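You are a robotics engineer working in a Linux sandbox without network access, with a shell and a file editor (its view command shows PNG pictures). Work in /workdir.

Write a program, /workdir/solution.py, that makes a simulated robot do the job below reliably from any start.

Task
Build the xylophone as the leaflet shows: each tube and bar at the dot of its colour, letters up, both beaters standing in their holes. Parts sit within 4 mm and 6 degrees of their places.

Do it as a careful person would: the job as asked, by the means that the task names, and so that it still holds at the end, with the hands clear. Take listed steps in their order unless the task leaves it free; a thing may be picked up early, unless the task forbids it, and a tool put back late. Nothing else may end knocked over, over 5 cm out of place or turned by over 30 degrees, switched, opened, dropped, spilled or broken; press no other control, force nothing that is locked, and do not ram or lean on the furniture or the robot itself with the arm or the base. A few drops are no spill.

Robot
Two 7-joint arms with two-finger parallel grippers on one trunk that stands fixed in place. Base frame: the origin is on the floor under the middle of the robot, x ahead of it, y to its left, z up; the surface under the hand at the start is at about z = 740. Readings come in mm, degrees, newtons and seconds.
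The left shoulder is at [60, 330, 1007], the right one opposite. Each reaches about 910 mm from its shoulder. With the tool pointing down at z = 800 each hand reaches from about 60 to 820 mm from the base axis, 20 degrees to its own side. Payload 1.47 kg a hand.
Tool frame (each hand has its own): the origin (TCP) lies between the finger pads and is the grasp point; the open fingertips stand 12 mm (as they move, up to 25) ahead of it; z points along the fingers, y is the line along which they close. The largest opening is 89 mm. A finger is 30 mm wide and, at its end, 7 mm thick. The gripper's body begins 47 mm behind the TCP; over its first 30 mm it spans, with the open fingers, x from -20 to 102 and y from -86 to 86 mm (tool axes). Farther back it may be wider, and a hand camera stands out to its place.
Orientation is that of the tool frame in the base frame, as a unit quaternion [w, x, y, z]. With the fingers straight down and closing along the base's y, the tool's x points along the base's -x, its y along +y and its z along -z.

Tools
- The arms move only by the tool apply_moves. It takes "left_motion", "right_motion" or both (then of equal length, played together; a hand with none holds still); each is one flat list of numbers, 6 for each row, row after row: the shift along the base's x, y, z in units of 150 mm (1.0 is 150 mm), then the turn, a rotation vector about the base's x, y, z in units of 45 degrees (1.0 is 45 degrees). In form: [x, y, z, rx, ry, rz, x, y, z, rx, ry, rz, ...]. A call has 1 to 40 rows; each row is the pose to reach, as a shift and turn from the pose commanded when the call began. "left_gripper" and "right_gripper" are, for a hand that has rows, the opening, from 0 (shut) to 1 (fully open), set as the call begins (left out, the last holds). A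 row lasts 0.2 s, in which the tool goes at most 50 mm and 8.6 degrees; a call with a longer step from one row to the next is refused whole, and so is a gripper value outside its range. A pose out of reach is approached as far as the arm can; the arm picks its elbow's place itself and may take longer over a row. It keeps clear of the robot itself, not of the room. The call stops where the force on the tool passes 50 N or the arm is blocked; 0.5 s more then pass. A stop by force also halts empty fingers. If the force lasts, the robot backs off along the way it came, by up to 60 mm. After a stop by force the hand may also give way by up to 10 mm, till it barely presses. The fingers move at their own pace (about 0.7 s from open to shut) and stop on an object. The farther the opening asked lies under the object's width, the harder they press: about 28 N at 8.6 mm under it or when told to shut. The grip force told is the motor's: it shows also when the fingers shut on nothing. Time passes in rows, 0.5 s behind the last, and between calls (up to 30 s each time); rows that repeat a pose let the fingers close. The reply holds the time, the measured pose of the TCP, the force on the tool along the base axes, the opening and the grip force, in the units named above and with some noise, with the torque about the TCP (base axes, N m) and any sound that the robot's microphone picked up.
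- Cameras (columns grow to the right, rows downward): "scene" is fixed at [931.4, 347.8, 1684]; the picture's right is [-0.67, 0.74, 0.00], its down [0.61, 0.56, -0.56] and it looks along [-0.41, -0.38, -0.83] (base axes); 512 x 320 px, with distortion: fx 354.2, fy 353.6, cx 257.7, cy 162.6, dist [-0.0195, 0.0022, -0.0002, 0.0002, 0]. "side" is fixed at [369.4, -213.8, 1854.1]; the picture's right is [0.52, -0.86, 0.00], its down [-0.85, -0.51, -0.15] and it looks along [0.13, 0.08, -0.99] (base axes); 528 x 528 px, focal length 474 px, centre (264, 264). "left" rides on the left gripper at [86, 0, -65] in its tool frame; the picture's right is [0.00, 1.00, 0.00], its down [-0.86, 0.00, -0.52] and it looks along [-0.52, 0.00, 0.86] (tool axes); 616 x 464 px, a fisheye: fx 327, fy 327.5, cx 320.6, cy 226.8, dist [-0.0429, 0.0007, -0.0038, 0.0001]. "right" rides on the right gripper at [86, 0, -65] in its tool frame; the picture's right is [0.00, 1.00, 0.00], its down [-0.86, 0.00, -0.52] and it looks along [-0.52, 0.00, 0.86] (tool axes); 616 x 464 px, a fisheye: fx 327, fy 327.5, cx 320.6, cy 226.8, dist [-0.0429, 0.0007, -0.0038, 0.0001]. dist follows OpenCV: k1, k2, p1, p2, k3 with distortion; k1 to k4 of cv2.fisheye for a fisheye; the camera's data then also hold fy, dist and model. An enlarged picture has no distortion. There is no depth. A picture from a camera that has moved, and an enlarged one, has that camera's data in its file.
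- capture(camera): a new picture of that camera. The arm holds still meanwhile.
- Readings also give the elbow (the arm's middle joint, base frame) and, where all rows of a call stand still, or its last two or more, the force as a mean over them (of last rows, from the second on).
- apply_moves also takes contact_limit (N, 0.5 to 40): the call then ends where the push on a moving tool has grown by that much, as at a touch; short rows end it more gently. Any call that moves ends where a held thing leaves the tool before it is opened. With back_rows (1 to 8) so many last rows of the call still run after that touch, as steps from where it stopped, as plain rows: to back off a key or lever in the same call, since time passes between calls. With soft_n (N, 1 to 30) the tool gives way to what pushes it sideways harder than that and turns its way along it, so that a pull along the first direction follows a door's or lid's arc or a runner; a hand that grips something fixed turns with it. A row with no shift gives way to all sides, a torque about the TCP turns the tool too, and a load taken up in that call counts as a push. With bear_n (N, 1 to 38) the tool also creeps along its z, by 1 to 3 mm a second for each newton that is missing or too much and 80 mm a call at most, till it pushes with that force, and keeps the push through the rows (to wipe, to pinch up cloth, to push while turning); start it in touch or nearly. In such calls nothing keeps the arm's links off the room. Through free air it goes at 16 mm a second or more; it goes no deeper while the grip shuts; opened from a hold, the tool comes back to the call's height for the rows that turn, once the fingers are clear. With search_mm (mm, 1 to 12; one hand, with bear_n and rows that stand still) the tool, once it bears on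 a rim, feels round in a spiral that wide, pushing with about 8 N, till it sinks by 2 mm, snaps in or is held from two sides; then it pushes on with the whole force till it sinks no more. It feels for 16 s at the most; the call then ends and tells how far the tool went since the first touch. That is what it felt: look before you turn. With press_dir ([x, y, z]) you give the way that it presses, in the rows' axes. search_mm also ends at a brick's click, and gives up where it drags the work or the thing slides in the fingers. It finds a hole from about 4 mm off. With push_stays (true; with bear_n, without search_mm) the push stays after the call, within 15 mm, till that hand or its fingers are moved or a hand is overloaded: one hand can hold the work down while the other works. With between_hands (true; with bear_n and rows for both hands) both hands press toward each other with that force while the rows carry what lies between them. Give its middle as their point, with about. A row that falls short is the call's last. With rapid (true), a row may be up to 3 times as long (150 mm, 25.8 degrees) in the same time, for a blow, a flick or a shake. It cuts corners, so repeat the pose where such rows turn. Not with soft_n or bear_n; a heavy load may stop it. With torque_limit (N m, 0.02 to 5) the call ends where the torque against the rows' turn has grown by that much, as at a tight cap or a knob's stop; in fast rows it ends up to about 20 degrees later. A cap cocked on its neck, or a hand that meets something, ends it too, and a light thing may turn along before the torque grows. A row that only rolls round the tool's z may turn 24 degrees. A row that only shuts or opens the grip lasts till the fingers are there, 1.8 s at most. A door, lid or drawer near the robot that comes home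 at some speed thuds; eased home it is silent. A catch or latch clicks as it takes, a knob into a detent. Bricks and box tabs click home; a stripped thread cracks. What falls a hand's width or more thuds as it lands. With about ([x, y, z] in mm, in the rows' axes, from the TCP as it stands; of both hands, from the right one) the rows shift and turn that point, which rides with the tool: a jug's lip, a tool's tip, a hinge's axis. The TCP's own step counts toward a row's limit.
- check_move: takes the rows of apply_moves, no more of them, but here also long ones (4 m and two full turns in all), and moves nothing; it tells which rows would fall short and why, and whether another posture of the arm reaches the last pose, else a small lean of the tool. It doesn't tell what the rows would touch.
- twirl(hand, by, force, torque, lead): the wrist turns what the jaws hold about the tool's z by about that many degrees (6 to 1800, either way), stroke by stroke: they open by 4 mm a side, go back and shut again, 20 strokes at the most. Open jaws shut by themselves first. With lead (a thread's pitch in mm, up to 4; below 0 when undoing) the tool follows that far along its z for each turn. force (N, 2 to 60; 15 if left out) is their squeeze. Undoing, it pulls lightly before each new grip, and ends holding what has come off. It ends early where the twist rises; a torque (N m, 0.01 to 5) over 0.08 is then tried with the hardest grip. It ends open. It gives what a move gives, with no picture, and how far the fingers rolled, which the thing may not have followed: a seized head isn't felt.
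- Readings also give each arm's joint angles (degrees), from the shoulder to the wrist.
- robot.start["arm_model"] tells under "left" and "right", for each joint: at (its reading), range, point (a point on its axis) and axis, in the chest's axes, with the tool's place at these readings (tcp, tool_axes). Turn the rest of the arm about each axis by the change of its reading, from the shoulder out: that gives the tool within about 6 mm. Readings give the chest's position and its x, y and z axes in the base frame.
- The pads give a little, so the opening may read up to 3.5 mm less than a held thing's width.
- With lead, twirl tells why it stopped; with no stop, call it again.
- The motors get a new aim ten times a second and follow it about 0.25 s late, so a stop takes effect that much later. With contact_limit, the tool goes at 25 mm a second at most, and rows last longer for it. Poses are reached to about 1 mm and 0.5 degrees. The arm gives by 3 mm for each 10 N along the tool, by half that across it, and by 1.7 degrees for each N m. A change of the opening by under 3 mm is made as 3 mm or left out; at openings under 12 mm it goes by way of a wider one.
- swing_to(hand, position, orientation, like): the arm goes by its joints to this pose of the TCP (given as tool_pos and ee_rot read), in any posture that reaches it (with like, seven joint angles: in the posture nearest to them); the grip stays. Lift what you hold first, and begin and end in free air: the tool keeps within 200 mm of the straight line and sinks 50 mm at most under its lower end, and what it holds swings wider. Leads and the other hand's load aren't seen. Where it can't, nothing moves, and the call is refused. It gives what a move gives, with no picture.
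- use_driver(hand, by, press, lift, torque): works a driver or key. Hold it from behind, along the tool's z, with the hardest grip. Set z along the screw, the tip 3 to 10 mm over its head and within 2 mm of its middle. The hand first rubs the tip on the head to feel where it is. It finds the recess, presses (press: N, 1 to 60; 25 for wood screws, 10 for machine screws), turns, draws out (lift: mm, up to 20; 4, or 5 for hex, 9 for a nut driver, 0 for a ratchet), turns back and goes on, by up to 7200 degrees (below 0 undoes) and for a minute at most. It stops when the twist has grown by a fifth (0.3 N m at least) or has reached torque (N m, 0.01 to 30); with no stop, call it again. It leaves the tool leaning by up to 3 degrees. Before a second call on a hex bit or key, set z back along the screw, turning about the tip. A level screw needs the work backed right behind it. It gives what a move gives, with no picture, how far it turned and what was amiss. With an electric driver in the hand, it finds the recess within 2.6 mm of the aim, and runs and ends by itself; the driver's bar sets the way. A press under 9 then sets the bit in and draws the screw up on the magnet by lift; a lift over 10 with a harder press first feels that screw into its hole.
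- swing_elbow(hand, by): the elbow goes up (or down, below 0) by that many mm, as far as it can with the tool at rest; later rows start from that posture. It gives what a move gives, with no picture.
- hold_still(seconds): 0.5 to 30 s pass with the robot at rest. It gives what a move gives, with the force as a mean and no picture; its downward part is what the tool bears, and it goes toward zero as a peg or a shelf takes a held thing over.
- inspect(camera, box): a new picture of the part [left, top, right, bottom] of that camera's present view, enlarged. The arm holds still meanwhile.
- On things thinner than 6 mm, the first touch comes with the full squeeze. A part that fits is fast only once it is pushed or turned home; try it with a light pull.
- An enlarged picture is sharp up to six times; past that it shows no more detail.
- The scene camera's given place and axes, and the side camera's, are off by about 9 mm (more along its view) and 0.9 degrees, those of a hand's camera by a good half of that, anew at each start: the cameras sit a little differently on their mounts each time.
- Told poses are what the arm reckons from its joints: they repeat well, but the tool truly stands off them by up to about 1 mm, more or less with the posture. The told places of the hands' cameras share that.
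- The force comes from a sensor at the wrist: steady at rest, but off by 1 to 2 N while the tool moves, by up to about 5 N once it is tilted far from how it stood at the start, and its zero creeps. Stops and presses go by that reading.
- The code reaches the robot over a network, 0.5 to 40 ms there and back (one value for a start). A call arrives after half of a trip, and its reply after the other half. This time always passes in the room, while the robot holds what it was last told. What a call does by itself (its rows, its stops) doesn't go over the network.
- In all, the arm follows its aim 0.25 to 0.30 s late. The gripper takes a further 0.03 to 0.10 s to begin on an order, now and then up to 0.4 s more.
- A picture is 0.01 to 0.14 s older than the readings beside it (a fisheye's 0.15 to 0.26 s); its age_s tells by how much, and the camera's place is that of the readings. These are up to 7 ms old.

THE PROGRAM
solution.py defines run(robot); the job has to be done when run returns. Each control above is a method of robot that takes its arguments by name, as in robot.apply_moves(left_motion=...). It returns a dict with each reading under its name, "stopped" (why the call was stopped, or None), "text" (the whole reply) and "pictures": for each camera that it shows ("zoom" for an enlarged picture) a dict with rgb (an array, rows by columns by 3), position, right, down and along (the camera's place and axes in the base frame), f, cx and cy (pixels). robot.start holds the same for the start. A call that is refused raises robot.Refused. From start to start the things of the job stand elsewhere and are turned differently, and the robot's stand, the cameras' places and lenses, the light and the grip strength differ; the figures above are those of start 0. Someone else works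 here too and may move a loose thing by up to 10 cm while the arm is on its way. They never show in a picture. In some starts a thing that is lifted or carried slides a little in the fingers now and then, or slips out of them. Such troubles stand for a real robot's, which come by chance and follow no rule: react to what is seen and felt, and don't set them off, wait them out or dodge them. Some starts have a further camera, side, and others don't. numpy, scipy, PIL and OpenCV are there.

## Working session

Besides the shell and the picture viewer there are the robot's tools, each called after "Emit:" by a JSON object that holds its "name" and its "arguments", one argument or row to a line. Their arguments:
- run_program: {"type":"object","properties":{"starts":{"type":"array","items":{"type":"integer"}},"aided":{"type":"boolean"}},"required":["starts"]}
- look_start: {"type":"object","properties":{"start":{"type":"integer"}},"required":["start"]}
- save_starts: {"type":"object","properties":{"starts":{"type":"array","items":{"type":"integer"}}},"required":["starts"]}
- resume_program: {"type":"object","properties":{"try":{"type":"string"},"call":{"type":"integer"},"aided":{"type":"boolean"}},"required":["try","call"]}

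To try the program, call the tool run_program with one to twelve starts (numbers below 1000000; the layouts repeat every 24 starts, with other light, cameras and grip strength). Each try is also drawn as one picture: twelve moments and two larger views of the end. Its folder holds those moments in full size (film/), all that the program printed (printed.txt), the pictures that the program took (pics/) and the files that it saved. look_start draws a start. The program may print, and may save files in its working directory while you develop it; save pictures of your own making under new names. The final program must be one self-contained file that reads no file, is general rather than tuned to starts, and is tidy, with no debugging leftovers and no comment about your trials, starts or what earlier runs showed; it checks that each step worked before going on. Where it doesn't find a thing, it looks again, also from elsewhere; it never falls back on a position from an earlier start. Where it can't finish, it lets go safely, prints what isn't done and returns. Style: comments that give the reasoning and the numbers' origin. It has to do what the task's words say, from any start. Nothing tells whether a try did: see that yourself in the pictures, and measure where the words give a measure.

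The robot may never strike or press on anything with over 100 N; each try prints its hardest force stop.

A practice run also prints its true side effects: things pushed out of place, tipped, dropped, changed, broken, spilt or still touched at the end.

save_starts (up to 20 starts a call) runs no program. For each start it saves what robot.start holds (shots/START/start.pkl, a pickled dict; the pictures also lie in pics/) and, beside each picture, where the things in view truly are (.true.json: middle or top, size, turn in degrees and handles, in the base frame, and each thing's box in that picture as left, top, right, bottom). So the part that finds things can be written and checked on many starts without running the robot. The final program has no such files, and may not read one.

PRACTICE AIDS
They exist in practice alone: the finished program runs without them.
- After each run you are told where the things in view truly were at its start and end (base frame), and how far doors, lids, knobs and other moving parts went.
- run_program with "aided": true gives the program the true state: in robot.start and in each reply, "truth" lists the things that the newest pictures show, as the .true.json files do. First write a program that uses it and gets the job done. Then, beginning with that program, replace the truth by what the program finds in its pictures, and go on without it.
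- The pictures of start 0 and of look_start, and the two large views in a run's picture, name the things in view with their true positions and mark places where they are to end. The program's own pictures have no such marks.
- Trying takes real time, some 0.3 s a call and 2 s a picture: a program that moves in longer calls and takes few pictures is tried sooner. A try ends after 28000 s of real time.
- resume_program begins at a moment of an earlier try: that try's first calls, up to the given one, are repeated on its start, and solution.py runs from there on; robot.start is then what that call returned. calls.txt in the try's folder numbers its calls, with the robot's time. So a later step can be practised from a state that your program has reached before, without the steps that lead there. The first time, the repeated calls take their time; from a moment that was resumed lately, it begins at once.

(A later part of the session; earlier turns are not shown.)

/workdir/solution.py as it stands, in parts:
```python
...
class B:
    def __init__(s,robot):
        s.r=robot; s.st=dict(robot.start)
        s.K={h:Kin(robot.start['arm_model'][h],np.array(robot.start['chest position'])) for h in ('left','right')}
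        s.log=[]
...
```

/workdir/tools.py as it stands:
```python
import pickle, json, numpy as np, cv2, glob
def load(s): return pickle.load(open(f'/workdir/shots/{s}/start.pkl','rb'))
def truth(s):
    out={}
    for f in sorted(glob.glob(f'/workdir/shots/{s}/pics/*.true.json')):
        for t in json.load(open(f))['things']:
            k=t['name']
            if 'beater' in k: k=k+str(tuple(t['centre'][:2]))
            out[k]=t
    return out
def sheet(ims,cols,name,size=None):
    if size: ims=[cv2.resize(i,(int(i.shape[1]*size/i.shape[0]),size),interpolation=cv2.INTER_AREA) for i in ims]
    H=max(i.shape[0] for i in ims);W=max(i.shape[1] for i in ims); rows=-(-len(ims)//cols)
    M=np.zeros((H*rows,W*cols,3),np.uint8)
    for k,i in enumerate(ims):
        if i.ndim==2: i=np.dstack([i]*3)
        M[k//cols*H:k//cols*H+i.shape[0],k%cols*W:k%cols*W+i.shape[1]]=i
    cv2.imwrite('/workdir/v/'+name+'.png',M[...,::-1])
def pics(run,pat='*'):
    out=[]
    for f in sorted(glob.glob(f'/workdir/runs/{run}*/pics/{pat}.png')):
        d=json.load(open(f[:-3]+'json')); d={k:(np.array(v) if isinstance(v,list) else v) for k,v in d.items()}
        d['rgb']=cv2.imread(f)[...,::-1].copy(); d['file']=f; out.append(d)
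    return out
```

View /workdir/v/a.png

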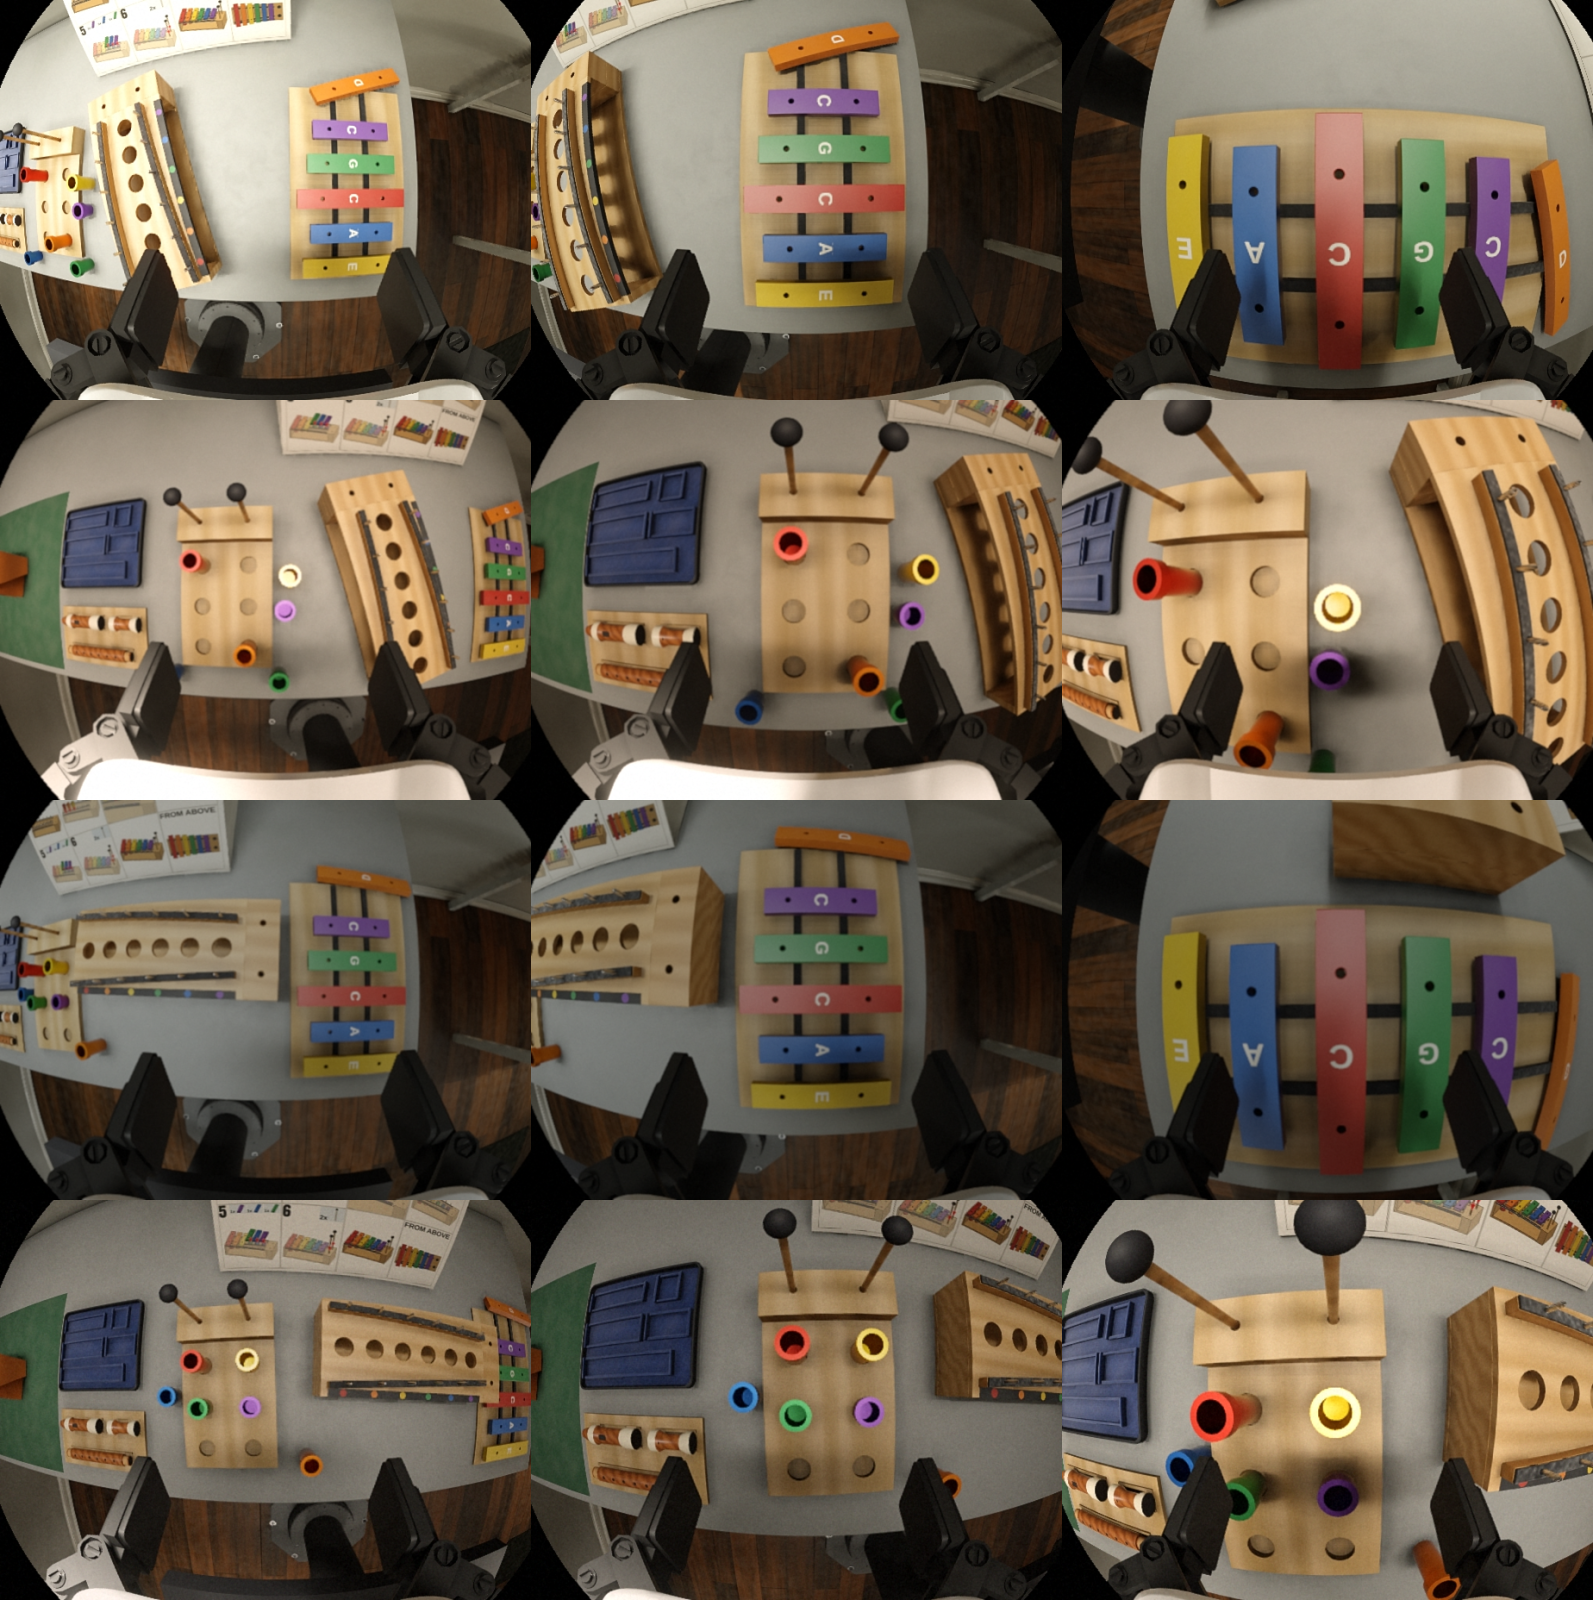

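View /workdir/v/b.png

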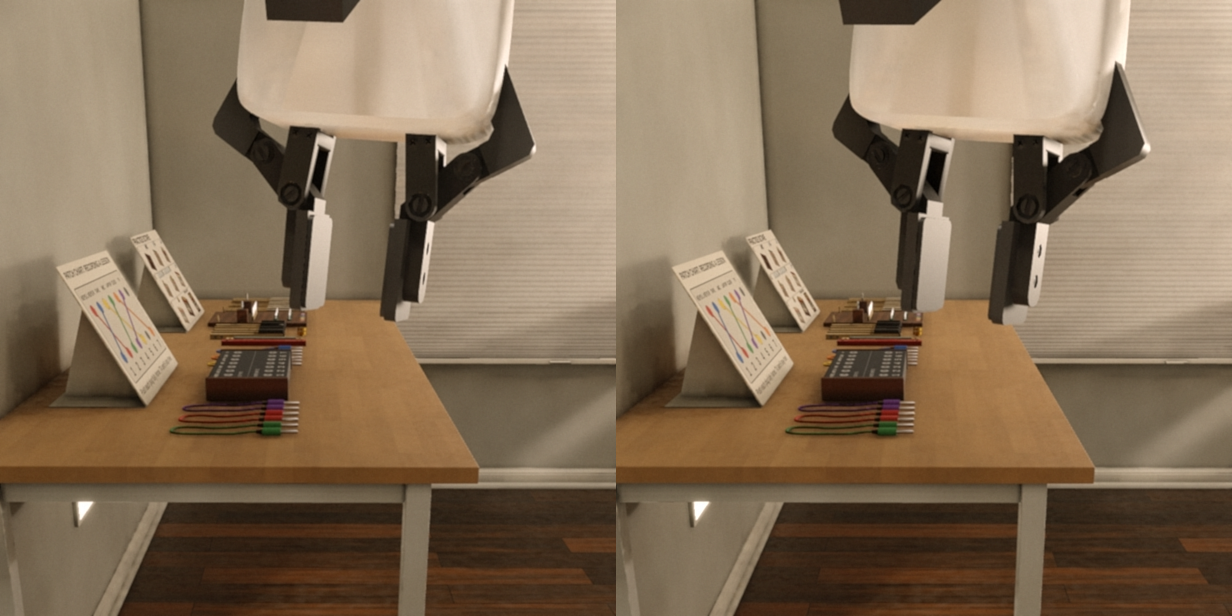

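```bash
cd /workdir
mkdir -p src; cat > src/a_head.py <<'E'
"""Builds the xylophone in the leaflet's order: six tubes, six bars, two beaters.

Everything is found with the two hand cameras, by fitting the known shapes of the parts to
the edges in a picture. Each camera's mount is first calibrated on the frame. For the tight
fits, the held part and the frame are measured in one and the same picture, so that errors of
the arm and of the camera's place cancel. Lengths are in mm, angles in degrees, and a pose is
a 4 x 4 matrix in the base frame unless said otherwise.
"""
import itertools

import cv2
import numpy as np
from scipy.optimize import least_squares
from scipy.spatial.transform import Rotation

# ---------------------------------------------------------------- geometry

X, Y, Z = np.eye(3)
inv = np.linalg.inv
norm = np.linalg.norm


def pose(position=(0, 0, 0), axes=np.eye(3)):
    T = np.eye(4)
    T[:3, :3], T[:3, 3] = axes, position
    return T


def turn(axis, degrees):
    return pose(axes=Rotation.from_rotvec(np.multiply(axis, degrees), degrees=True).as_matrix())


def apply(T, points):
    return np.asarray(points, float) @ T[:3, :3].T + T[:3, 3]


def unit(v):
    return v / np.maximum(norm(v, axis=-1, keepdims=True), 1e-9)


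def nudge(T, d):
    """T shifted by d[:3] and turned about its own origin by d[3:], both in base axes."""
    return pose(T[:3, 3] + d[:3], turn(d[3:], 1)[:3, :3] @ T[:3, :3])


def gap(A, B):
    """The d for which nudge(A, d) is B."""
    rotation = Rotation.from_matrix(B[:3, :3] @ A[:3, :3].T)
    return np.r_[B[:3, 3] - A[:3, 3], rotation.as_rotvec(degrees=True)]


def raised(T, height):
    return pose(Z * height) @ T


def heading(v):
    return np.degrees(np.arctan2(v[1], v[0]))


def angle(a, b):
    return np.degrees(np.arccos(np.clip(unit(a) @ unit(b), -1, 1)))


def wrap(degrees):
    return (degrees + 180) % 360 - 180


def ramp(x, low, high):
    """0 at low, 1 at high, straight between."""
    return np.clip((x - low) / (high - low), 0, 1)


def grid(*axes):
    return np.stack(np.meshgrid(*axes, indexing="ij"), -1).reshape(-1, len(axes)).astype(float)


class Solid:
    """A box, or a cylinder along its z, that can be hit or can hide what lies behind it."""

    def __init__(self, T, low, high, round_=False):
        self.T = T @ pose(np.add(low, high) / 2)
        self.half = np.abs(np.subtract(high, low)) / 2
        self.round = round_

    def local(self, points):
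        return (points - self.T[:3, 3]) @ self.T[:3, :3]

    def distance(self, points):
        p = self.local(points)
        d = np.abs(p) - self.half
        if self.round:
            d = np.stack([np.hypot(p[..., 0], p[..., 1]) - self.half[0], d[..., 2]], -1)
        return norm(np.maximum(d, 0), axis=-1) + np.minimum(d.max(-1), 0)

    def hides(self, eye, points, grow):
        """Whether the lines of sight pass through the solid, grown by so many mm."""
        start = self.local(eye)
        way = self.local(points) - start + 1e-9
        half = self.half + grow
        a, b = (-half - start) / way, (half - start) / way
        enter, leave = np.minimum(a, b), np.maximum(a, b)
        if self.round:
            square = (way[:, :2] ** 2).sum(1)
            middle = -way[:, :2] @ start[:2] / square
            spread = middle ** 2 - (start[:2] @ start[:2] - half[0] ** 2) / square
            spread = np.sign(spread) * np.sqrt(np.abs(spread))
            enter[:, :2], leave[:, :2] = (middle - spread)[:, None], (middle + spread)[:, None]
        return np.maximum(enter.max(1), 0) < np.minimum(leave.min(1), 1)

    def surface(self, step):
        counts = np.ceil(2 * self.half / step).astype(int) + 1
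        p = grid(*(np.linspace(-1, 1, n) for n in counts))
        p = p[np.abs(p).max(1) > 0.999]
        if self.round:
            flat = p[:, :2]
            p[:, :2] = unit(flat) * np.abs(flat).max(1, keepdims=True)
        return apply(self.T, p * self.half)


def cylinder(T, radius, z0, z1):
    return Solid(T, (-radius, -radius, z0), (radius, radius, z1), True)


def hidden(eye, points, solids, grow):
    out = np.zeros(len(points), bool)
    for solid in solids:
        out |= solid.hides(eye, points, grow)
    return out


def clearance(points, solids):
    """The least distance from the points (last two axes) to any of the solids."""
    least = np.full(points.shape[:-2], 1e3)
    for solid in solids:
        least = np.minimum(least, solid.distance(points).min(-1))
    return least

E
cat > src/b_view.py <<'E'

# ---------------------------------------------------------------- pictures

COLOURS = ("red", "orange", "yellow", "green", "blue", "purple")
# Middle and half-width of each paint's hue, and the saturation from which it begins to count
# and counts fully. Orange and yellow lie next to the wood, so they must be more saturated.
PAINT = {"red": (3, 13, 0.20, 0.40), "orange": (25, 8, 0.50, 0.68), "yellow": (51, 10, 0.30, 0.55),
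         "green": (135, 35, 0.12, 0.28), "blue": (212, 18, 0.18, 0.38),
         "purple": (275, 28, 0.12, 0.28), "wood": (34, 18, 0.14, 0.30)}
# What an edge looks like on the way out: any change, brighter, darker, or the paint ends.
ANY, BRIGHTER, DARKER, PAINT_ENDS = range(4)


class View:
    """One picture of a hand camera, with the camera's corrected place."""

    def __init__(self, picture, mount, white, screens=()):
        axes = np.stack([picture["right"], picture["down"], picture["along"]], 1)
        self.told = pose(picture["position"], Rotation.from_matrix(axes).as_matrix())
        self.focal = np.array([picture["f"], picture.get("fy", picture["f"])])
        self.centre = np.array([picture["cx"], picture["cy"]])
        self.fisheye = picture["dist"] if picture.get("model") == "fisheye" else None
        self.rgb = picture["rgb"].astype(np.float32) / 255 / np.float32(white)
        self.screens = list(screens)        # the own fingers, which hide a part of the picture
        self.maps = {}
        self.set_mount(mount)

    def set_mount(self, mount):
        self.T = self.told @ nudge(np.eye(4), mount)
        self.eye = self.T[:3, 3]

    def project(self, points):
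        c = (points - self.eye) @ self.T[:3, :3]
        side = np.hypot(c[..., 0], c[..., 1]) + 1e-9
        theta = np.arctan2(side, c[..., 2])
        if self.fisheye is None:
            radius = np.tan(np.minimum(theta, 1.4))
        else:
            radius = theta * np.polyval([*self.fisheye[::-1], 1], np.minimum(theta, 1.3) ** 2)
        return c[..., :2] * (radius / side)[..., None] * self.focal + self.centre

    def inside(self, uv, border=3):
        """In the picture, and in the circle that the fisheye lights (about 57 degrees)."""
        size = np.array(self.rgb.shape[1::-1])
        ok = ((uv > border) & (uv < size - 1 - border)).all(-1)
        if self.fisheye is not None:
            ok &= norm((uv - self.centre) / self.focal, axis=-1) < 0.96
        return ok

    def sees(self, points, screens=()):
        return (self.inside(self.project(points))
                & ~hidden(self.eye, points, [*self.screens, *screens], 2.0))

    def map(self, name):
        """A picture that tells, from 0 to 1, how much each pixel looks like the named stuff."""
        if name not in self.maps:
            if name == "tone":          # the root evens out the contrast of lit and shaded edges
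                result = np.sqrt(self.rgb)
            elif name == "hsv":
                result = cv2.cvtColor(cv2.GaussianBlur(self.rgb, (0, 0), 0.8), cv2.COLOR_RGB2HSV)
            else:
                hue, saturation, value = cv2.split(self.map("hsv"))
                bright = value / np.percentile(value, 80)
                if name == "dark":
                    result = ramp(bright, 0.75, 0.45) * ramp(saturation * bright, 0.22, 0.10)
                elif name == "white":
                    result = ramp(bright, 0.8, 1.1) * ramp(saturation, 0.40, 0.20)
                else:
                    middle, width, low, high = PAINT[name]
                    result = (ramp(np.abs(wrap(hue - middle)), width, width / 2)
                              * ramp(saturation, low, high) * ramp(bright, 0.08, 0.2))
            self.maps[name] = result.astype(np.float32)
        return self.maps[name]

    def sample(self, name, uv):
        """The named map at pixels given as rows by columns by 2."""
        return cv2.remap(self.map(name), uv.astype(np.float32), None, cv2.INTER_LINEAR)

    def share(self, name, points, screens=()):
        """The mean of a map over those of the points that are in sight (0 if none is)."""
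        points = points[self.sees(points, screens)]
        return float(self.sample(name, self.project(points)[None]).mean()) if len(points) else 0.0


def white_of(rgb):
    """The camera's colour cast, taken from the grey table and the white leaflet."""
    pixels = rgb.reshape(-1, 3)[::7].astype(float)
    white = np.ones(3)
    for tolerance in (0.3, 0.15, 0.1):
        high, low = (pixels / white).max(1), (pixels / white).min(1)
        grey = pixels[(high > 60) & (high < 235) & (high - low < tolerance * high)]
        if len(grey) > 100:
            white = np.median(grey / grey.mean(1, keepdims=True), 0)
    return white


# A model's edges are rows of: point, direction along the edge, direction outward, look.

def line(a, b, outward, look, step=5.0):
    a, b = np.asarray(a, float), np.asarray(b, float)
    n = max(2, int(norm(b - a) / step))
    points = a + (b - a) * ((np.arange(n) + 0.5) / n)[:, None]
    return np.hstack([points, np.tile([*unit(b - a), *outward, look], (n, 1))])


def arc(centre, radius, look, n, middle=0.0, span=360.0):
    a = np.radians(middle + span * ((np.arange(n) + 0.5) / n - 0.5))
    outward = np.stack([np.cos(a), np.sin(a), np.zeros(n)], 1)
    return np.hstack([centre + radius * outward, np.cross(Z, outward), outward,
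                      np.full((n, 1), look)])


def flanks(eye, radius, z0, z1, look, step=3.0):
    """The two lines along which the eye sees a cylinder about the z axis end."""
    spread = np.degrees(np.arccos(min(1.0, radius / norm(eye[:2]))))
    sides = [turn(Z, heading(eye) + s * spread)[:3, 0] for s in (1, -1)]
    return np.vstack([line(radius * n + Z * z0, radius * n + Z * z1, n, look, step) for n in sides])


def placed_edges(T, edges):
    turned = edges[:, 3:9].reshape(-1, 3) @ T[:3, :3].T
    return np.hstack([apply(T, edges[:, :3]), turned.reshape(-1, 6), edges[:, 9:]])


def match_edges(view, edges, paint, reach):
    """Looks across each model edge, reach pixels each way, for the step that suits it best.

    Returns the pixels found, the directions looked in, and how clear each step is (0 to 1).
    """
    points, look = edges[:, :3], edges[:, 9:]
    uv = view.project(points)
    along = unit(view.project(points + 0.2 * edges[:, 3:6]) - uv)
    across = along[:, ::-1] * [1, -1]
    across *= np.where(((view.project(points + 0.2 * edges[:, 6:9]) - uv) * across).sum(1) < 0,
                       -1, 1)[:, None]
    steps = np.arange(-reach - 1, reach + 1.01, 0.5)
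    ray = uv[:, None] + steps[None, :, None] * across[:, None]
    tone = sum(view.sample("tone", ray + k * along[:, None]) for k in (-1, 0, 1)) / 3
    change = tone[:, 4:] - tone[:, :-4]
    ray, steps = ray[:, 2:-2], steps[2:-2]
    strength = norm(change, axis=2)
    rises = change.sum(2) > 0
    suits = np.where(look == BRIGHTER, rises, np.where(look == DARKER, ~rises, 1.0))
    if paint:
        # Glare can bleach the paint, so a step without it still counts for a little.
        drop = (view.sample(paint, ray - 2.5 * across[:, None])
                - view.sample(paint, ray + 2.5 * across[:, None]))
        suits = np.where(look == PAINT_ENDS, np.clip(0.3 + drop, 0.05, 1), suits)
    peak = np.zeros(strength.shape, bool)
    peak[:, 1:-1] = (strength[:, 1:-1] >= strength[:, :-2]) & (strength[:, 1:-1] > strength[:, 2:])
    worth = peak * suits * strength / (strength + 0.12)
    best = np.clip((worth * np.exp(-(steps / reach) ** 2)).argmax(1), 1, len(steps) - 2)
    rows = np.arange(len(best))
    a, b, c = (strength[rows, best + k] for k in (-1, 0, 1))
    offset = steps[best] + np.clip(0.25 * (a - c) / np.minimum(a - 2 * b + c, -1e-6), -0.5, 0.5)
    return uv + offset[:, None] * across, across, ramp(worth[rows, best], 0.04, 0.25)


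class Fit:
    """A shape's pose, refined on the edges of one picture.

    slack holds how far the guess may be off (three shifts and three turns, along the given
    axes); reach is how far, in mm, the edges are looked for at first. support is the share of
    the visible edges that were found where the fitted shape puts them.
    """

    def __init__(self, view, shape, guess, slack, reach=4.0, screens=(), axes=np.eye(3)):
        self.view, self.T, self.support, self.count = view, guess, 0.0, 0
        prior = np.kron(np.eye(2), axes.T) / np.asarray(slack, float)[:, None]
        scale = view.focal[0] / norm(guess[:3, 3] - view.eye)
        for width in np.geomspace(max(3.0, reach * scale), 2.5, 6).round():
            local = shape.edges(apply(inv(self.T), view.eye))
            local = local[view.sees(apply(self.T, local[:, :3]), screens)]
            if len(local) < 12:
                return
            self.points = local[:, :3]
            self.found, self.across, self.clear = match_edges(
                view, placed_edges(self.T, local), shape.paint, width)
            for _ in range(4):
                self.improve(guess, prior, width / 4)
        self.count = len(local)
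        self.support = float((self.clear * (np.abs(self.misfit(self.T)) < 1.2)).mean())

    def misfit(self, T):
        return ((self.view.project(apply(T, self.points)) - self.found) * self.across).sum(1)

    def improve(self, guess, prior, outlier):
        """One Gauss-Newton step. Neighbouring samples err alike, hence a whole pixel as error."""
        error = self.misfit(self.T)
        slope = np.stack([self.misfit(nudge(self.T, d)) - error for d in np.eye(6) * 0.01], 1) * 100
        weight = np.sqrt(self.clear) / (1 + (error / outlier) ** 2)
        A = np.vstack([slope * weight[:, None], prior])
        b = np.r_[error * weight, prior @ gap(guess, self.T)]
        self.T = nudge(self.T, -np.linalg.lstsq(A, b, rcond=None)[0])


def scan(view, layers, centre, radius, yaws, cell, count=3):
    """Slides and turns a template over the picture, as seen from above.

    A layer is (map's name, points, weight); the points' x and y count from the thing's origin
    and their z is the height in the room. Points out of sight score a fixed 0.3, so a thing
    that is partly hidden can still win. Returns the best places as (score, x, y, yaw).
    """
    n = int(radius / cell)
    pad = int(max(norm(points[:, :2], axis=1).max() for _, points, _ in layers) / cell) + 2
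    ticks = np.arange(-n - pad, n + pad + 1) * cell
    plans, taps = {}, []
    for name, points, weight in layers:
        for point in points:
            key = (name, round(point[2]))
            if key not in plans:
                plane = grid(ticks + centre[0], ticks + centre[1], [key[1]])
                uv = view.project(plane).reshape(len(ticks), -1, 2)
                seen = view.sees(plane).reshape(len(ticks), -1)
                plan = np.where(seen, view.sample(name, uv), 0.3).astype(np.float32)
                plans[key] = cv2.GaussianBlur(plan, (0, 0), 0.6)
            taps.append((plans[key], point, np.float32(weight / len(points))))
    spots = np.array([point for _, point, _ in taps])
    size = 2 * n + 1
    scores = np.zeros((len(yaws), size, size), np.float32)
    for score, yaw in zip(scores, yaws):
        cells = (apply(turn(Z, yaw), spots)[:, :2] / cell).round().astype(int) + pad
        for (plan, _, weight), (i, j) in zip(taps, cells):
            score += weight * plan[i:i + size, j:j + size]
    best = []
    for _ in range(count):
        k, i, j = np.unravel_index(scores.argmax(), scores.shape)
        best.append((float(scores[k, i, j]), centre[0] + (i - n) * cell, centre[1] + (j - n) * cell,
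                     float(yaws[k])))
        near = int(15 / cell)
        alike = np.abs(wrap(np.asarray(yaws) - yaws[k])) < 25
        scores[alike, max(0, i - near):i + near + 1, max(0, j - near):j + near + 1] = -9
    return best

E
cat > src/c_frame.py <<'E'

# ---------------------------------------------------------------- the frame

# The sizes of the frame and the parts were measured in calibrated pictures of the hand cameras.
TABLE = 740.0
DECK = TABLE + 98.0


class Frame:
    """Origin: the middle of the deck's top; x runs from the red end to the beaters' block."""

    paint = None
    HALF_LENGTH, HALF_WIDTH = 170.0, 70.0
    SLOT_X = -138.0 + 46.0 * np.arange(6)
    PIN_Y = 53.0 - 2.8 * np.arange(6)           # the rails run through the pins
    RAIL_TOP, FELT, PIN_TOP = 20.0, 2.0, 42.0
    HOLE_RADIUS, DOT_Y = 14.0, -64.5
    SOCKETS = np.array([[147.0, 35.0, 0.0], [147.0, -35.0, 0.0]])
    SOCKET_RADIUS = 4.2

    def __init__(self):
        self.T = None
        slope = heading([self.SLOT_X[5] - self.SLOT_X[0], self.PIN_Y[5] - self.PIN_Y[0]])
        self.rails = [pose((-24, s * 46.06, 0)) @ turn(Z, s * slope) for s in (1, -1)]

    def rail_solids(self, T):
        return [Solid(T @ rail, (-138, -5, 0), (138, 5, self.RAIL_TOP)) for rail in self.rails]

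    def pin_solids(self, T, slots=range(6)):
        return [cylinder(T @ pose((self.SLOT_X[i], s * self.PIN_Y[i], 0)), 2, self.RAIL_TOP,
                         self.PIN_TOP) for i in slots for s in (1, -1)]

    def solids(self, T):
        body = Solid(T, (-self.HALF_LENGTH, -self.HALF_WIDTH, TABLE - DECK),
                     (self.HALF_LENGTH, self.HALF_WIDTH, 0))
        return [body, *self.rail_solids(T), *self.pin_solids(T)]

    def edges(self, eye):
        a, b = self.HALF_LENGTH, self.HALF_WIDTH
        flat = [line((-a, s * b, 0), (a, s * b, 0), s * Y, ANY) for s in (1, -1)]
        flat += [line((s * a, -b, 0), (s * a, b, 0), s * X, ANY) for s in (1, -1)]
        flat += [arc(X * x, self.HOLE_RADIUS, BRIGHTER, 20) for x in self.SLOT_X]
        flat += [arc((x, self.DOT_Y, 0), 5, ANY, 8) for x in self.SLOT_X]
        flat += [arc(socket, self.SOCKET_RADIUS, BRIGHTER, 16) for socket in self.SOCKETS]
        flat += [line((-155, -58.8, 0), (114, -58.8, 0), Y, BRIGHTER),
                 line((115, -69, 0), (115, -60, 0), X, BRIGHTER, 2)]
        flat = np.vstack(flat)
        edges = [flat[~hidden(eye, flat[:, :3], self.rail_solids(np.eye(4)), 1.2)]]
        for rail in self.rails:
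            seen_from = apply(inv(rail), eye)
            for out, a, b, step in ((Y, (-135, 5), (135, 5), 6), (-Y, (-135, -5), (135, -5), 6),
                                    (X, (138, -4), (138, 4), 2), (-X, (-138, -4), (-138, 4), 2)):
                # On the side that faces the eye, the dark felt ends at its lower edge.
                z = self.RAIL_TOP - self.FELT * ((seen_from - (*a, 0)) @ out > 0)
                edges.append(placed_edges(rail, line((*a, z), (*b, z), out, BRIGHTER, step)))
        return np.vstack(edges)

    def template(self, bars):
        """Wood with dark rails and a dark strip; bars are the slots whose bars lie on it."""
        def bare(points):
            covered = (np.abs(points[:, :1] - self.SLOT_X[list(bars)]) < 20).any(1)
            return points[~covered] + Z * DECK

        wood = bare(np.vstack([grid(np.arange(-160, 115, 23), [-22, 22, 64], [0]),
                               grid([128, 145, 162], [-60, -15, 15, 60], [0])]))
        dark = bare(np.vstack([*(apply(rail, grid(np.arange(-135, 136, 11.5), [0], [self.RAIL_TOP]))
                                 for rail in self.rails),
                               grid(self.SLOT_X[:5] + 23, [self.DOT_Y], [0])]))
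        around = bare(np.vstack([grid([-180, 180], [-50, 0, 50], [0]),
                                 grid(np.arange(-150, 160, 50), [-80, 80], [0])]))
        layers = [("wood", wood, 1.0), ("dark", dark, 1.0), ("wood", dark, -0.5),
                  ("wood", around, -0.3)]
        return layers + [(COLOURS[i], grid([self.SLOT_X[i] - 9, self.SLOT_X[i] + 9], [-60, -25, 25, 60],
                                           [DECK + 34]), 0.2) for i in bars]

    def dots_agree(self, view, T, screens):
        """Whether the dots in sight, two at least, show the colours that go with their slots."""
        screens = [*screens, *self.rail_solids(T), *self.pin_solids(T)]
        votes = []
        for colour, x in zip(COLOURS, self.SLOT_X):
            spots = apply(T, grid([x - 1.5, x + 1.5], [self.DOT_Y - 1.5, self.DOT_Y + 1.5], [0]))
            if view.sees(spots, screens).any():
                votes.append(max(COLOURS, key=lambda c: view.share(c, spots, screens)) == colour)
        return sum(votes) >= 2 and np.mean(votes) > 0.6


def calibrate(fits):
    """The camera's mount error and the frame's pose, from fits of the frame seen from all round.

    Returns both and the median misfit, in pixels, of the picture that agrees least.
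    """
    first = fits[0].T

    def frame_pose(x):
        return pose(x[6:9]) @ turn(Z, x[9])

    def misfits(x):
        for fit in fits:
            fit.view.set_mount(x[:6])
        return [(fit.misfit(frame_pose(x)) * fit.clear)[used] for fit, used in zip(fits, good)]

    def residuals(x):
        # The mount is good to about 6 mm and 0.6 degrees, the table's height to about 1 mm.
        return np.concatenate([*misfits(x), x[:3] / 6, x[3:6] * 3, [(x[8] - DECK) * 3]])

    good = [(np.abs(fit.misfit(fit.T)) < 1.5) & (fit.clear > 0.2) for fit in fits]
    x = np.r_[np.zeros(6), first[:2, 3], DECK, heading(first[:3, 0])]
    x = least_squares(residuals, x).x
    x = least_squares(residuals, x, loss="soft_l1").x
    return x[:6], frame_pose(x), max(np.median(np.abs(m)) for m in misfits(x))

E
cat > src/e_arm.py <<'E'

# ---------------------------------------------------------------- the hand

CAMERA = np.array([86.0, 0.0, -65.0])       # in the tool's frame
SIGHT = np.array([-0.517, 0.0, 0.856])
OPEN = 89.0


def fingertip(width):
    """How far the tips stand ahead of the TCP: they swing on 55 mm links, from 12 to 25 mm."""
    return np.sqrt(55.0 ** 2 - (width / 2 - 9) ** 2) - 30.0


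def finger_solids(T, width):
    """Pad, backing plate, knuckle and outer link of both fingers, as seen from the side."""
    tip, inner = fingertip(width), width / 2
    solids = []
    for s in (1, -1):
        solids += [Solid(T, (-15, s * inner, tip - 38), (15, s * (inner + 7), tip)),
                   Solid(T, (-12, s * (inner + 7), tip - 40), (12, s * (inner + 13), tip - 7)),
                   Solid(T, (-18, s * (inner + 2), -47), (18, s * (inner + 20), tip - 38)),
                   Solid(T, (-14, s * (inner + 20), -75), (14, s * (inner + 43), tip - 50))]
    return solids


def body_solids(T):
    """The gripper's body, the camera on its bracket and the wrist."""
    return [Solid(T, (-22, -52, -77), (22, 52, -47)), Solid(T, (-40, -56, -160), (40, 56, -77)),
            Solid(T, (40, -25, -110), (104, 25, -47)), cylinder(T, 55, -300, -160)]


def tool_axes(azimuth, tilt, lean=0.0):
    """Fingers down, camera on the azimuth's side; the fingers then tilted toward that side
    (at 31 degrees the camera looks straight down) and leaned across it."""
    return turn(Z, azimuth) @ turn(X, lean) @ turn(Y, -tilt) @ turn(X, 180)

E
cat > lib.py <<'E'
import glob as _g
for _f in sorted(_g.glob('/workdir/src/[a-y]_*.py')): exec(compile(open(_f).read(),_f,'exec'))
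from tools import *
import time
def toolpose(st,h):
    q=st[h+'_ee_rot']; return pose(st[h+'_tool_pos'],Rotation.from_quat([*q[1:],q[0]]).as_matrix())
def mkview(l,mount,white):
    T=toolpose(l['st'],l['cam']); return View(l['pic'],mount,white,finger_solids(T,l['st'][l['cam']+'_width'])+body_solids(T)[:1])
def draw(view,items,scale=1,crop=None):
    im=cv2.resize((np.clip(view.rgb,0,1)*255).astype(np.uint8),None,fx=scale,fy=scale,interpolation=cv2.INTER_CUBIC)
    for P,c in items:
        for u in view.project(P): cv2.circle(im,tuple(np.round(((u+.5)*scale-.5)*8).astype(int)),6,c,-1,cv2.LINE_AA,3)
    return im
def fitpts(f):
    if not f.count: return []
    P=apply(f.T,f.points); ok=(abs(f.misfit(f.T))<1.2)&(f.clear>.3)
    return [(P[ok],(0,255,255)),(P[~ok],(255,0,255))]
E
cat > t1.py <<'E'
from lib import *
out={}
for s in (1,3,10,13,14,20):
    L=pickle.load(open(f'runs/007_start{s}/log.pkl','rb')); tr={t['name']:t for t in L[-1]['truth']}; L=L[:-1]; f=tr['xylophone frame']
    for h in('right','left'):
        ls=[l for l in L if l['cam']==h]; white=white_of(ls[0]['pic']['rgb']); F=Frame(); fits=[]; info=[]
        for l in ls[:5]:
            v=mkview(l,np.zeros(6),white); t0=time.time()
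            c=scan(v,F.template([]),(620,0),250,np.arange(0,360,4),4)
            fs=[Fit(v,F,pose((x,y,DECK))@turn(Z,yaw),[10,10,10,1.5,1.5,4],8) for _,x,y,yaw in c]
            b=max(fs,key=lambda f:f.support); fits.append(b)
            info.append(f"{c[0][0]:.2f}/{c[1][0]:.2f} s{fs[0].support:.2f}/{max(fs[1].support,fs[2].support):.2f} {int(F.dots_agree(v,b.T,[]))}")
        m,T,e=calibrate(fits); out[s,h]=(m,white,T)
        print(s,h,np.round(white,2),np.round(m,1),np.round(T[:3,3]-[*f['centre'][:2],838],1),round(wrap(heading(T[:3,0])-f['yaw']),1),round(e,2),info,round(time.time()-t0,1))
pickle.dump(out,open('cal.pkl','wb'))
E
python3 t1.py
```

```text
1 right [1.04 1.02 0.94] [   8.8  -50.7 -204.7    6.     6.    68.8] [ 16.3 -64.6 216.4] -68.7 79.13 ['0.85/0.85 s0.25/0.27 0', '1.29/1.17 s0.96/0.57 1', '1.22/1.03 s0.97/0.55 1', '1.22/1.11 s0.96/0.96 1', '1.27/1.26 s0.37/0.34 0'] 0.7
1 left [1.1  1.01 0.89] [ 0.1  0.8 -7.8 -0.5  0.  -0.3] [1.1 1.1 0.9] 0.3 3.12 ['1.29/1.15 s0.88/0.54 1', '1.34/1.26 s0.90/0.50 1', '1.36/1.26 s0.91/0.60 1', '1.42/1.39 s0.86/0.54 1', '1.25/1.19 s0.57/0.62 0'] 0.7
3 right [1.05 1.02 0.93] [ 4.2 -6.   7.2 -0.6  0.5  0.8] [ 1.2 -0.5  0.1] -0.9 0.58 ['0.78/0.77 s0.30/0.96 1', '1.36/1.18 s0.91/0.57 1', '1.44/1.25 s0.90/0.53 1', '1.36/1.28 s0.66/0.54 1', '1.19/1.17 s0.37/0.95 1'] 0.6
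3 left [1.02 1.01 0.96] [ 2.3 -1.2  6.7  0.4  0.2 -0.4] [ 0.2 -0.5 -1.1] -0.4 0.72 ['1.36/1.15 s0.95/0.57 1', '1.55/1.34 s0.98/0.55 1', '1.48/1.37 s0.90/0.90 1', '1.46/1.35 s0.94/0.56 1', '1.49/1.30 s0.97/0.49 1'] 0.5
10 right [1.   1.02 0.98] [-3.9 -2.   3.5 -1.1  0.8  0.2] [0.  1.  2.4] 0.2 0.65 ['1.20/1.02 s0.93/0.62 1', '1.47/1.36 s0.93/0.95 1', '1.41/1.35 s0.86/0.73 1', '1.24/1.22 s0.93/0.92 1', '1.25/1.20 s0.96/0.33 1'] 0.6
10 left [1.06 1.01 0.93] [ 2.6 -2.   1.  -0.4  0.1 -0.1] [-0.3  0.5  1.4] -0.1 0.5 ['1.44/1.34 s0.97/0.65 1', '1.45/1.38 s0.96/0.61 1', '1.50/1.31 s0.94/0.56 1', '1.25/1.15 s0.99/0.66 1', '1.14/1.11 s0.99/0.41 1'] 0.6
13 right [0.98 1.01 1.01] [ 5.9 -0.1 -5.9  0.6  0.1 -0.4] [-0.9 -0.9  3.8] 0.3 254.08 ['1.18/1.02 s0.89/0.56 0', '1.40/1.28 s0.86/0.55 1', '1.32/1.23 s0.92/0.61 1', '1.20/1.09 s0.84/0.54 1', '1.08/1.07 s0.35/0.38 0'] 0.8
13 left [0.97 1.   1.03] [-2.2  3.   5.1 -0.1 -0.2 -0.2] [ 0.6  0.9 -0. ] 0.8 0.93 ['1.44/1.28 s0.94/0.59 1', '1.55/1.42 s0.93/0.55 1', '1.39/1.33 s0.94/0.56 1', '1.35/1.19 s0.90/0.56 1', '1.17/1.09 s0.96/0.58 1'] 0.6
14 right [1.04 1.   0.96] [ 28.4  17.2 -69.   -2.2  -2.9 105.8] [-19.1  -1.1  66.7] -104.7 49.61 ['0.88/0.83 s0.28/0.29 0', '1.27/1.11 s0.99/0.57 1', '1.07/1.06 s0.98/0.53 1', '0.95/0.93 s0.29/0.31 0', '1.19/1.18 s0.35/0.38 0'] 0.7
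14 left [1.02 1.   0.97] [ 3.5 -1.9  4.6  0.1 -0.4 -0.2] [-0.1  0.2 -1.4] 0.8 0.59 ['1.05/0.92 s0.91/0.20 1', '1.36/1.22 s0.85/0.53 1', '1.36/1.28 s0.86/0.86 1', '1.38/1.23 s0.94/0.93 1', '1.17/1.09 s0.85/0.49 1'] 0.6
20 right [1.04 1.01 0.95] [ 7.7  4.7 -5.9 -0.3 -0.8  0.7] [ 0.9 -1.1  1.8] 0.1 67.53 ['0.90/0.90 s0.27/0.24 0', '1.30/1.22 s0.96/0.60 1', '1.38/1.32 s0.88/0.60 1', '1.35/1.30 s0.97/0.59 1', '1.05/1.01 s0.66/0.96 0'] 0.6
20 left [1.01 1.01 0.99] [-1.5  1.4 -1.3 -0.  -0.1 -0.4] [ 0.4 -0.  -1.3] 0.5 0.61 ['1.19/1.12 s0.90/0.63 1', '1.32/1.21 s0.87/0.56 1', '1.47/1.32 s0.82/0.58 1', '1.34/1.24 s0.89/0.59 0', '1.19/1.13 s0.97/0.57 1'] 0.5
```

```bash
cd /workdir; cat > t2.py <<'E'
from lib import *
ims=[]
for s,h,k in ((1,'right',0),(14,'right',3),(13,'right',4)):
    L=pickle.load(open(f'runs/007_start{s}/log.pkl','rb'))[:-1]
    ls=[l for l in L if l['cam']==h]; v=mkview(ls[k],np.zeros(6),white_of(ls[0]['pic']['rgb']))
    g=np.vstack([x.surface(3) for x in v.screens])
    ims+=[draw(v,[(g[::3],(0,255,0))]),(v.map('wood')*255).astype(np.uint8),(v.map('dark')*255).astype(np.uint8)]
sheet(ims,3,'a',380)
E
python3 t2.py
```

```text
(no output)
```

View /workdir/v/a.png

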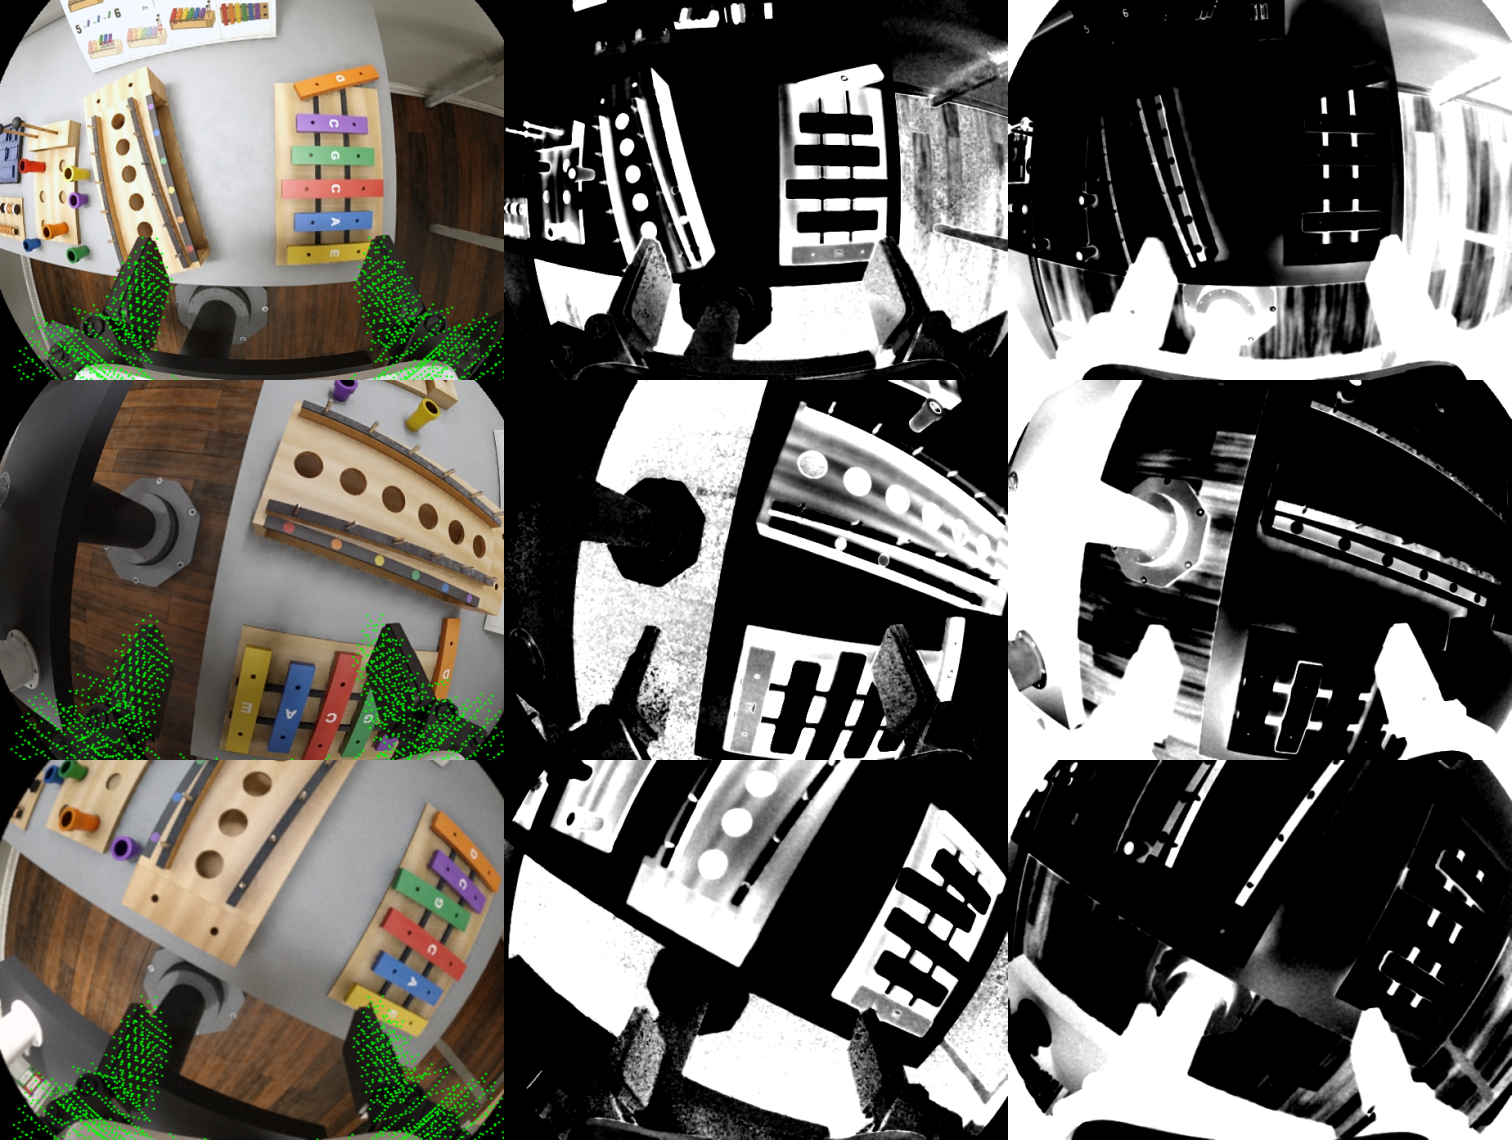

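```bash
cd /workdir; python3 - <<'E'
import re
s=open('src/b_view.py').read()
s=s.replace('''                if name == "dark":
                    result = ramp(bright, 0.75, 0.45) * ramp(saturation * bright, 0.22, 0.10)
''','''                if name == "dark":      # grey or black, and darker than what lies round it
                    against = value / (cv2.dilate(value, np.ones((61, 61))) + 0.02)
                    result = ramp(against, 0.68, 0.45) * ramp(saturation * against, 0.20, 0.10)
                elif name == "wood":    # pale where the light is strong, unlike the dark floor
                    result = (ramp(np.abs(hue - 38), 26, 16) * ramp(saturation, 0.06, 0.16)
                              * ramp(bright, 0.4, 0.65))
''')
s=s.replace(''', "wood": (34, 18, 0.14, 0.30)}''','}')
open('src/b_view.py','w').write(s)
s=open('t1.py').read()
s=s.replace("np.arange(0,360,4),4)","np.arange(0,360,4),4,6)").replace("max(fs[1].support,fs[2].support)","max(f.support for f in fs[1:])")
open('t1.py','w').write(s)
E
python3 t1.py
```

```text
1 right [1.04 1.02 0.94] [ 0.9  2.6  0.1 -0.  -0.2  1. ] [ 1.5  0.1 -0.1] -0.8 12.48 ['0.77/0.76 s0.30/0.34 0', '1.51/1.37 s0.96/0.74 1', '1.48/1.35 s0.97/0.57 1', '1.56/1.47 s0.96/0.96 1', '1.33/1.32 s0.58/0.97 1'] 0.8
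1 left [1.1  1.01 0.89] [ 0.3  2.  -7.1 -0.3  0.  -0.1] [1.3 0.9 0. ] -0.0 0.6 ['1.46/1.34 s0.88/0.57 1', '1.48/1.37 s0.90/0.67 1', '1.49/1.40 s0.91/0.60 1', '1.59/1.52 s0.86/0.52 1', '1.45/1.41 s0.57/0.86 1'] 0.7
3 right [1.05 1.02 0.93] [ 5.  -7.   6.5 -0.8  0.6  0.7] [ 0.8 -1.7  0.4] -0.8 5.22 ['1.32/1.06 s0.96/0.67 1', '1.54/1.39 s0.91/0.57 1', '1.65/1.53 s0.90/0.70 1', '1.63/1.58 s0.66/0.70 0', '1.41/1.29 s0.95/0.60 1'] 0.8
3 left [1.02 1.01 0.96] [ 2.3 -1.2  6.7  0.4  0.2 -0.4] [ 0.2 -0.5 -1.1] -0.4 0.72 ['1.50/1.29 s0.95/0.57 1', '1.65/1.43 s0.98/0.55 1', '1.58/1.46 s0.90/0.52 1', '1.57/1.47 s0.94/0.56 1', '1.63/1.43 s0.97/0.56 1'] 0.8
10 right [1.   1.02 0.98] [-3.9 -2.   3.5 -1.1  0.8  0.2] [0.  1.  2.4] 0.2 0.65 ['1.52/1.35 s0.93/0.62 1', '1.60/1.49 s0.93/0.95 1', '1.50/1.44 s0.86/0.73 1', '1.47/1.43 s0.93/0.92 1', '1.37/1.27 s0.96/0.60 1'] 0.7
10 left [1.06 1.01 0.93] [ 2.6 -2.   1.  -0.4  0.1 -0.1] [-0.3  0.5  1.4] -0.1 0.5 ['1.61/1.44 s0.97/0.69 1', '1.57/1.49 s0.96/0.61 1', '1.54/1.37 s0.94/0.64 1', '1.47/1.34 s0.99/0.68 1', '1.22/1.14 s0.99/0.67 1'] 0.8
13 right [0.98 1.01 1.01] [ 7.1 -0.8 -2.5  0.4 -0.1 -0.3] [-0.7 -1.2  0.7] 0.2 0.61 ['1.59/1.44 s0.89/0.60 0', '1.56/1.43 s0.86/0.67 1', '1.49/1.44 s0.92/0.62 1', '1.48/1.46 s0.60/0.84 1', '1.15/1.05 s0.94/0.57 1'] 0.7
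13 left [0.97 1.   1.03] [-2.2  3.   5.1 -0.1 -0.2 -0.2] [ 0.6  0.9 -0. ] 0.8 0.93 ['1.55/1.40 s0.94/0.65 1', '1.59/1.51 s0.93/0.67 1', '1.41/1.38 s0.94/0.61 1', '1.50/1.39 s0.90/0.61 1', '1.24/1.15 s0.96/0.59 1'] 0.6
14 right [1.04 1.   0.96] [-4.5 -2.5  4.4 -0.4  0.2 -0.2] [-0.3  0.8  0.4] 0.6 0.74 ['1.22/1.14 s0.98/0.67 1', '1.52/1.34 s0.99/0.72 1', '1.42/1.39 s0.79/0.98 1', '1.34/1.30 s0.68/0.98 1', '1.16/1.08 s0.97/0.63 1'] 0.7
14 left [1.02 1.   0.97] [ 3.5 -1.9  4.6  0.1 -0.4 -0.2] [-0.1  0.2 -1.4] 0.8 0.59 ['1.35/1.15 s0.91/0.61 1', '1.56/1.42 s0.85/0.70 1', '1.43/1.38 s0.86/0.86 1', '1.49/1.34 s0.94/0.56 1', '1.35/1.23 s0.85/0.65 1'] 0.7
20 right [1.04 1.01 0.95] [ 5.   3.  -6.  -0.6 -0.2  0.8] [ 0.9 -1.1  2. ] 0.1 0.39 ['1.23/1.19 s0.94/0.93 1', '1.43/1.38 s0.96/0.60 1', '1.49/1.46 s0.56/0.88 1', '1.42/1.39 s0.97/0.59 1', '1.13/1.12 s0.66/0.96 0'] 0.6
20 left [1.01 1.01 0.99] [-1.5  1.4 -1.3 -0.1 -0.1 -0.4] [ 0.4 -0.  -1.3] 0.5 0.61 ['1.39/1.30 s0.90/0.73 1', '1.47/1.38 s0.86/0.70 1', '1.59/1.46 s0.82/0.58 1', '1.62/1.46 s0.89/0.59 0', '1.34/1.30 s0.97/0.67 1'] 0.7
```

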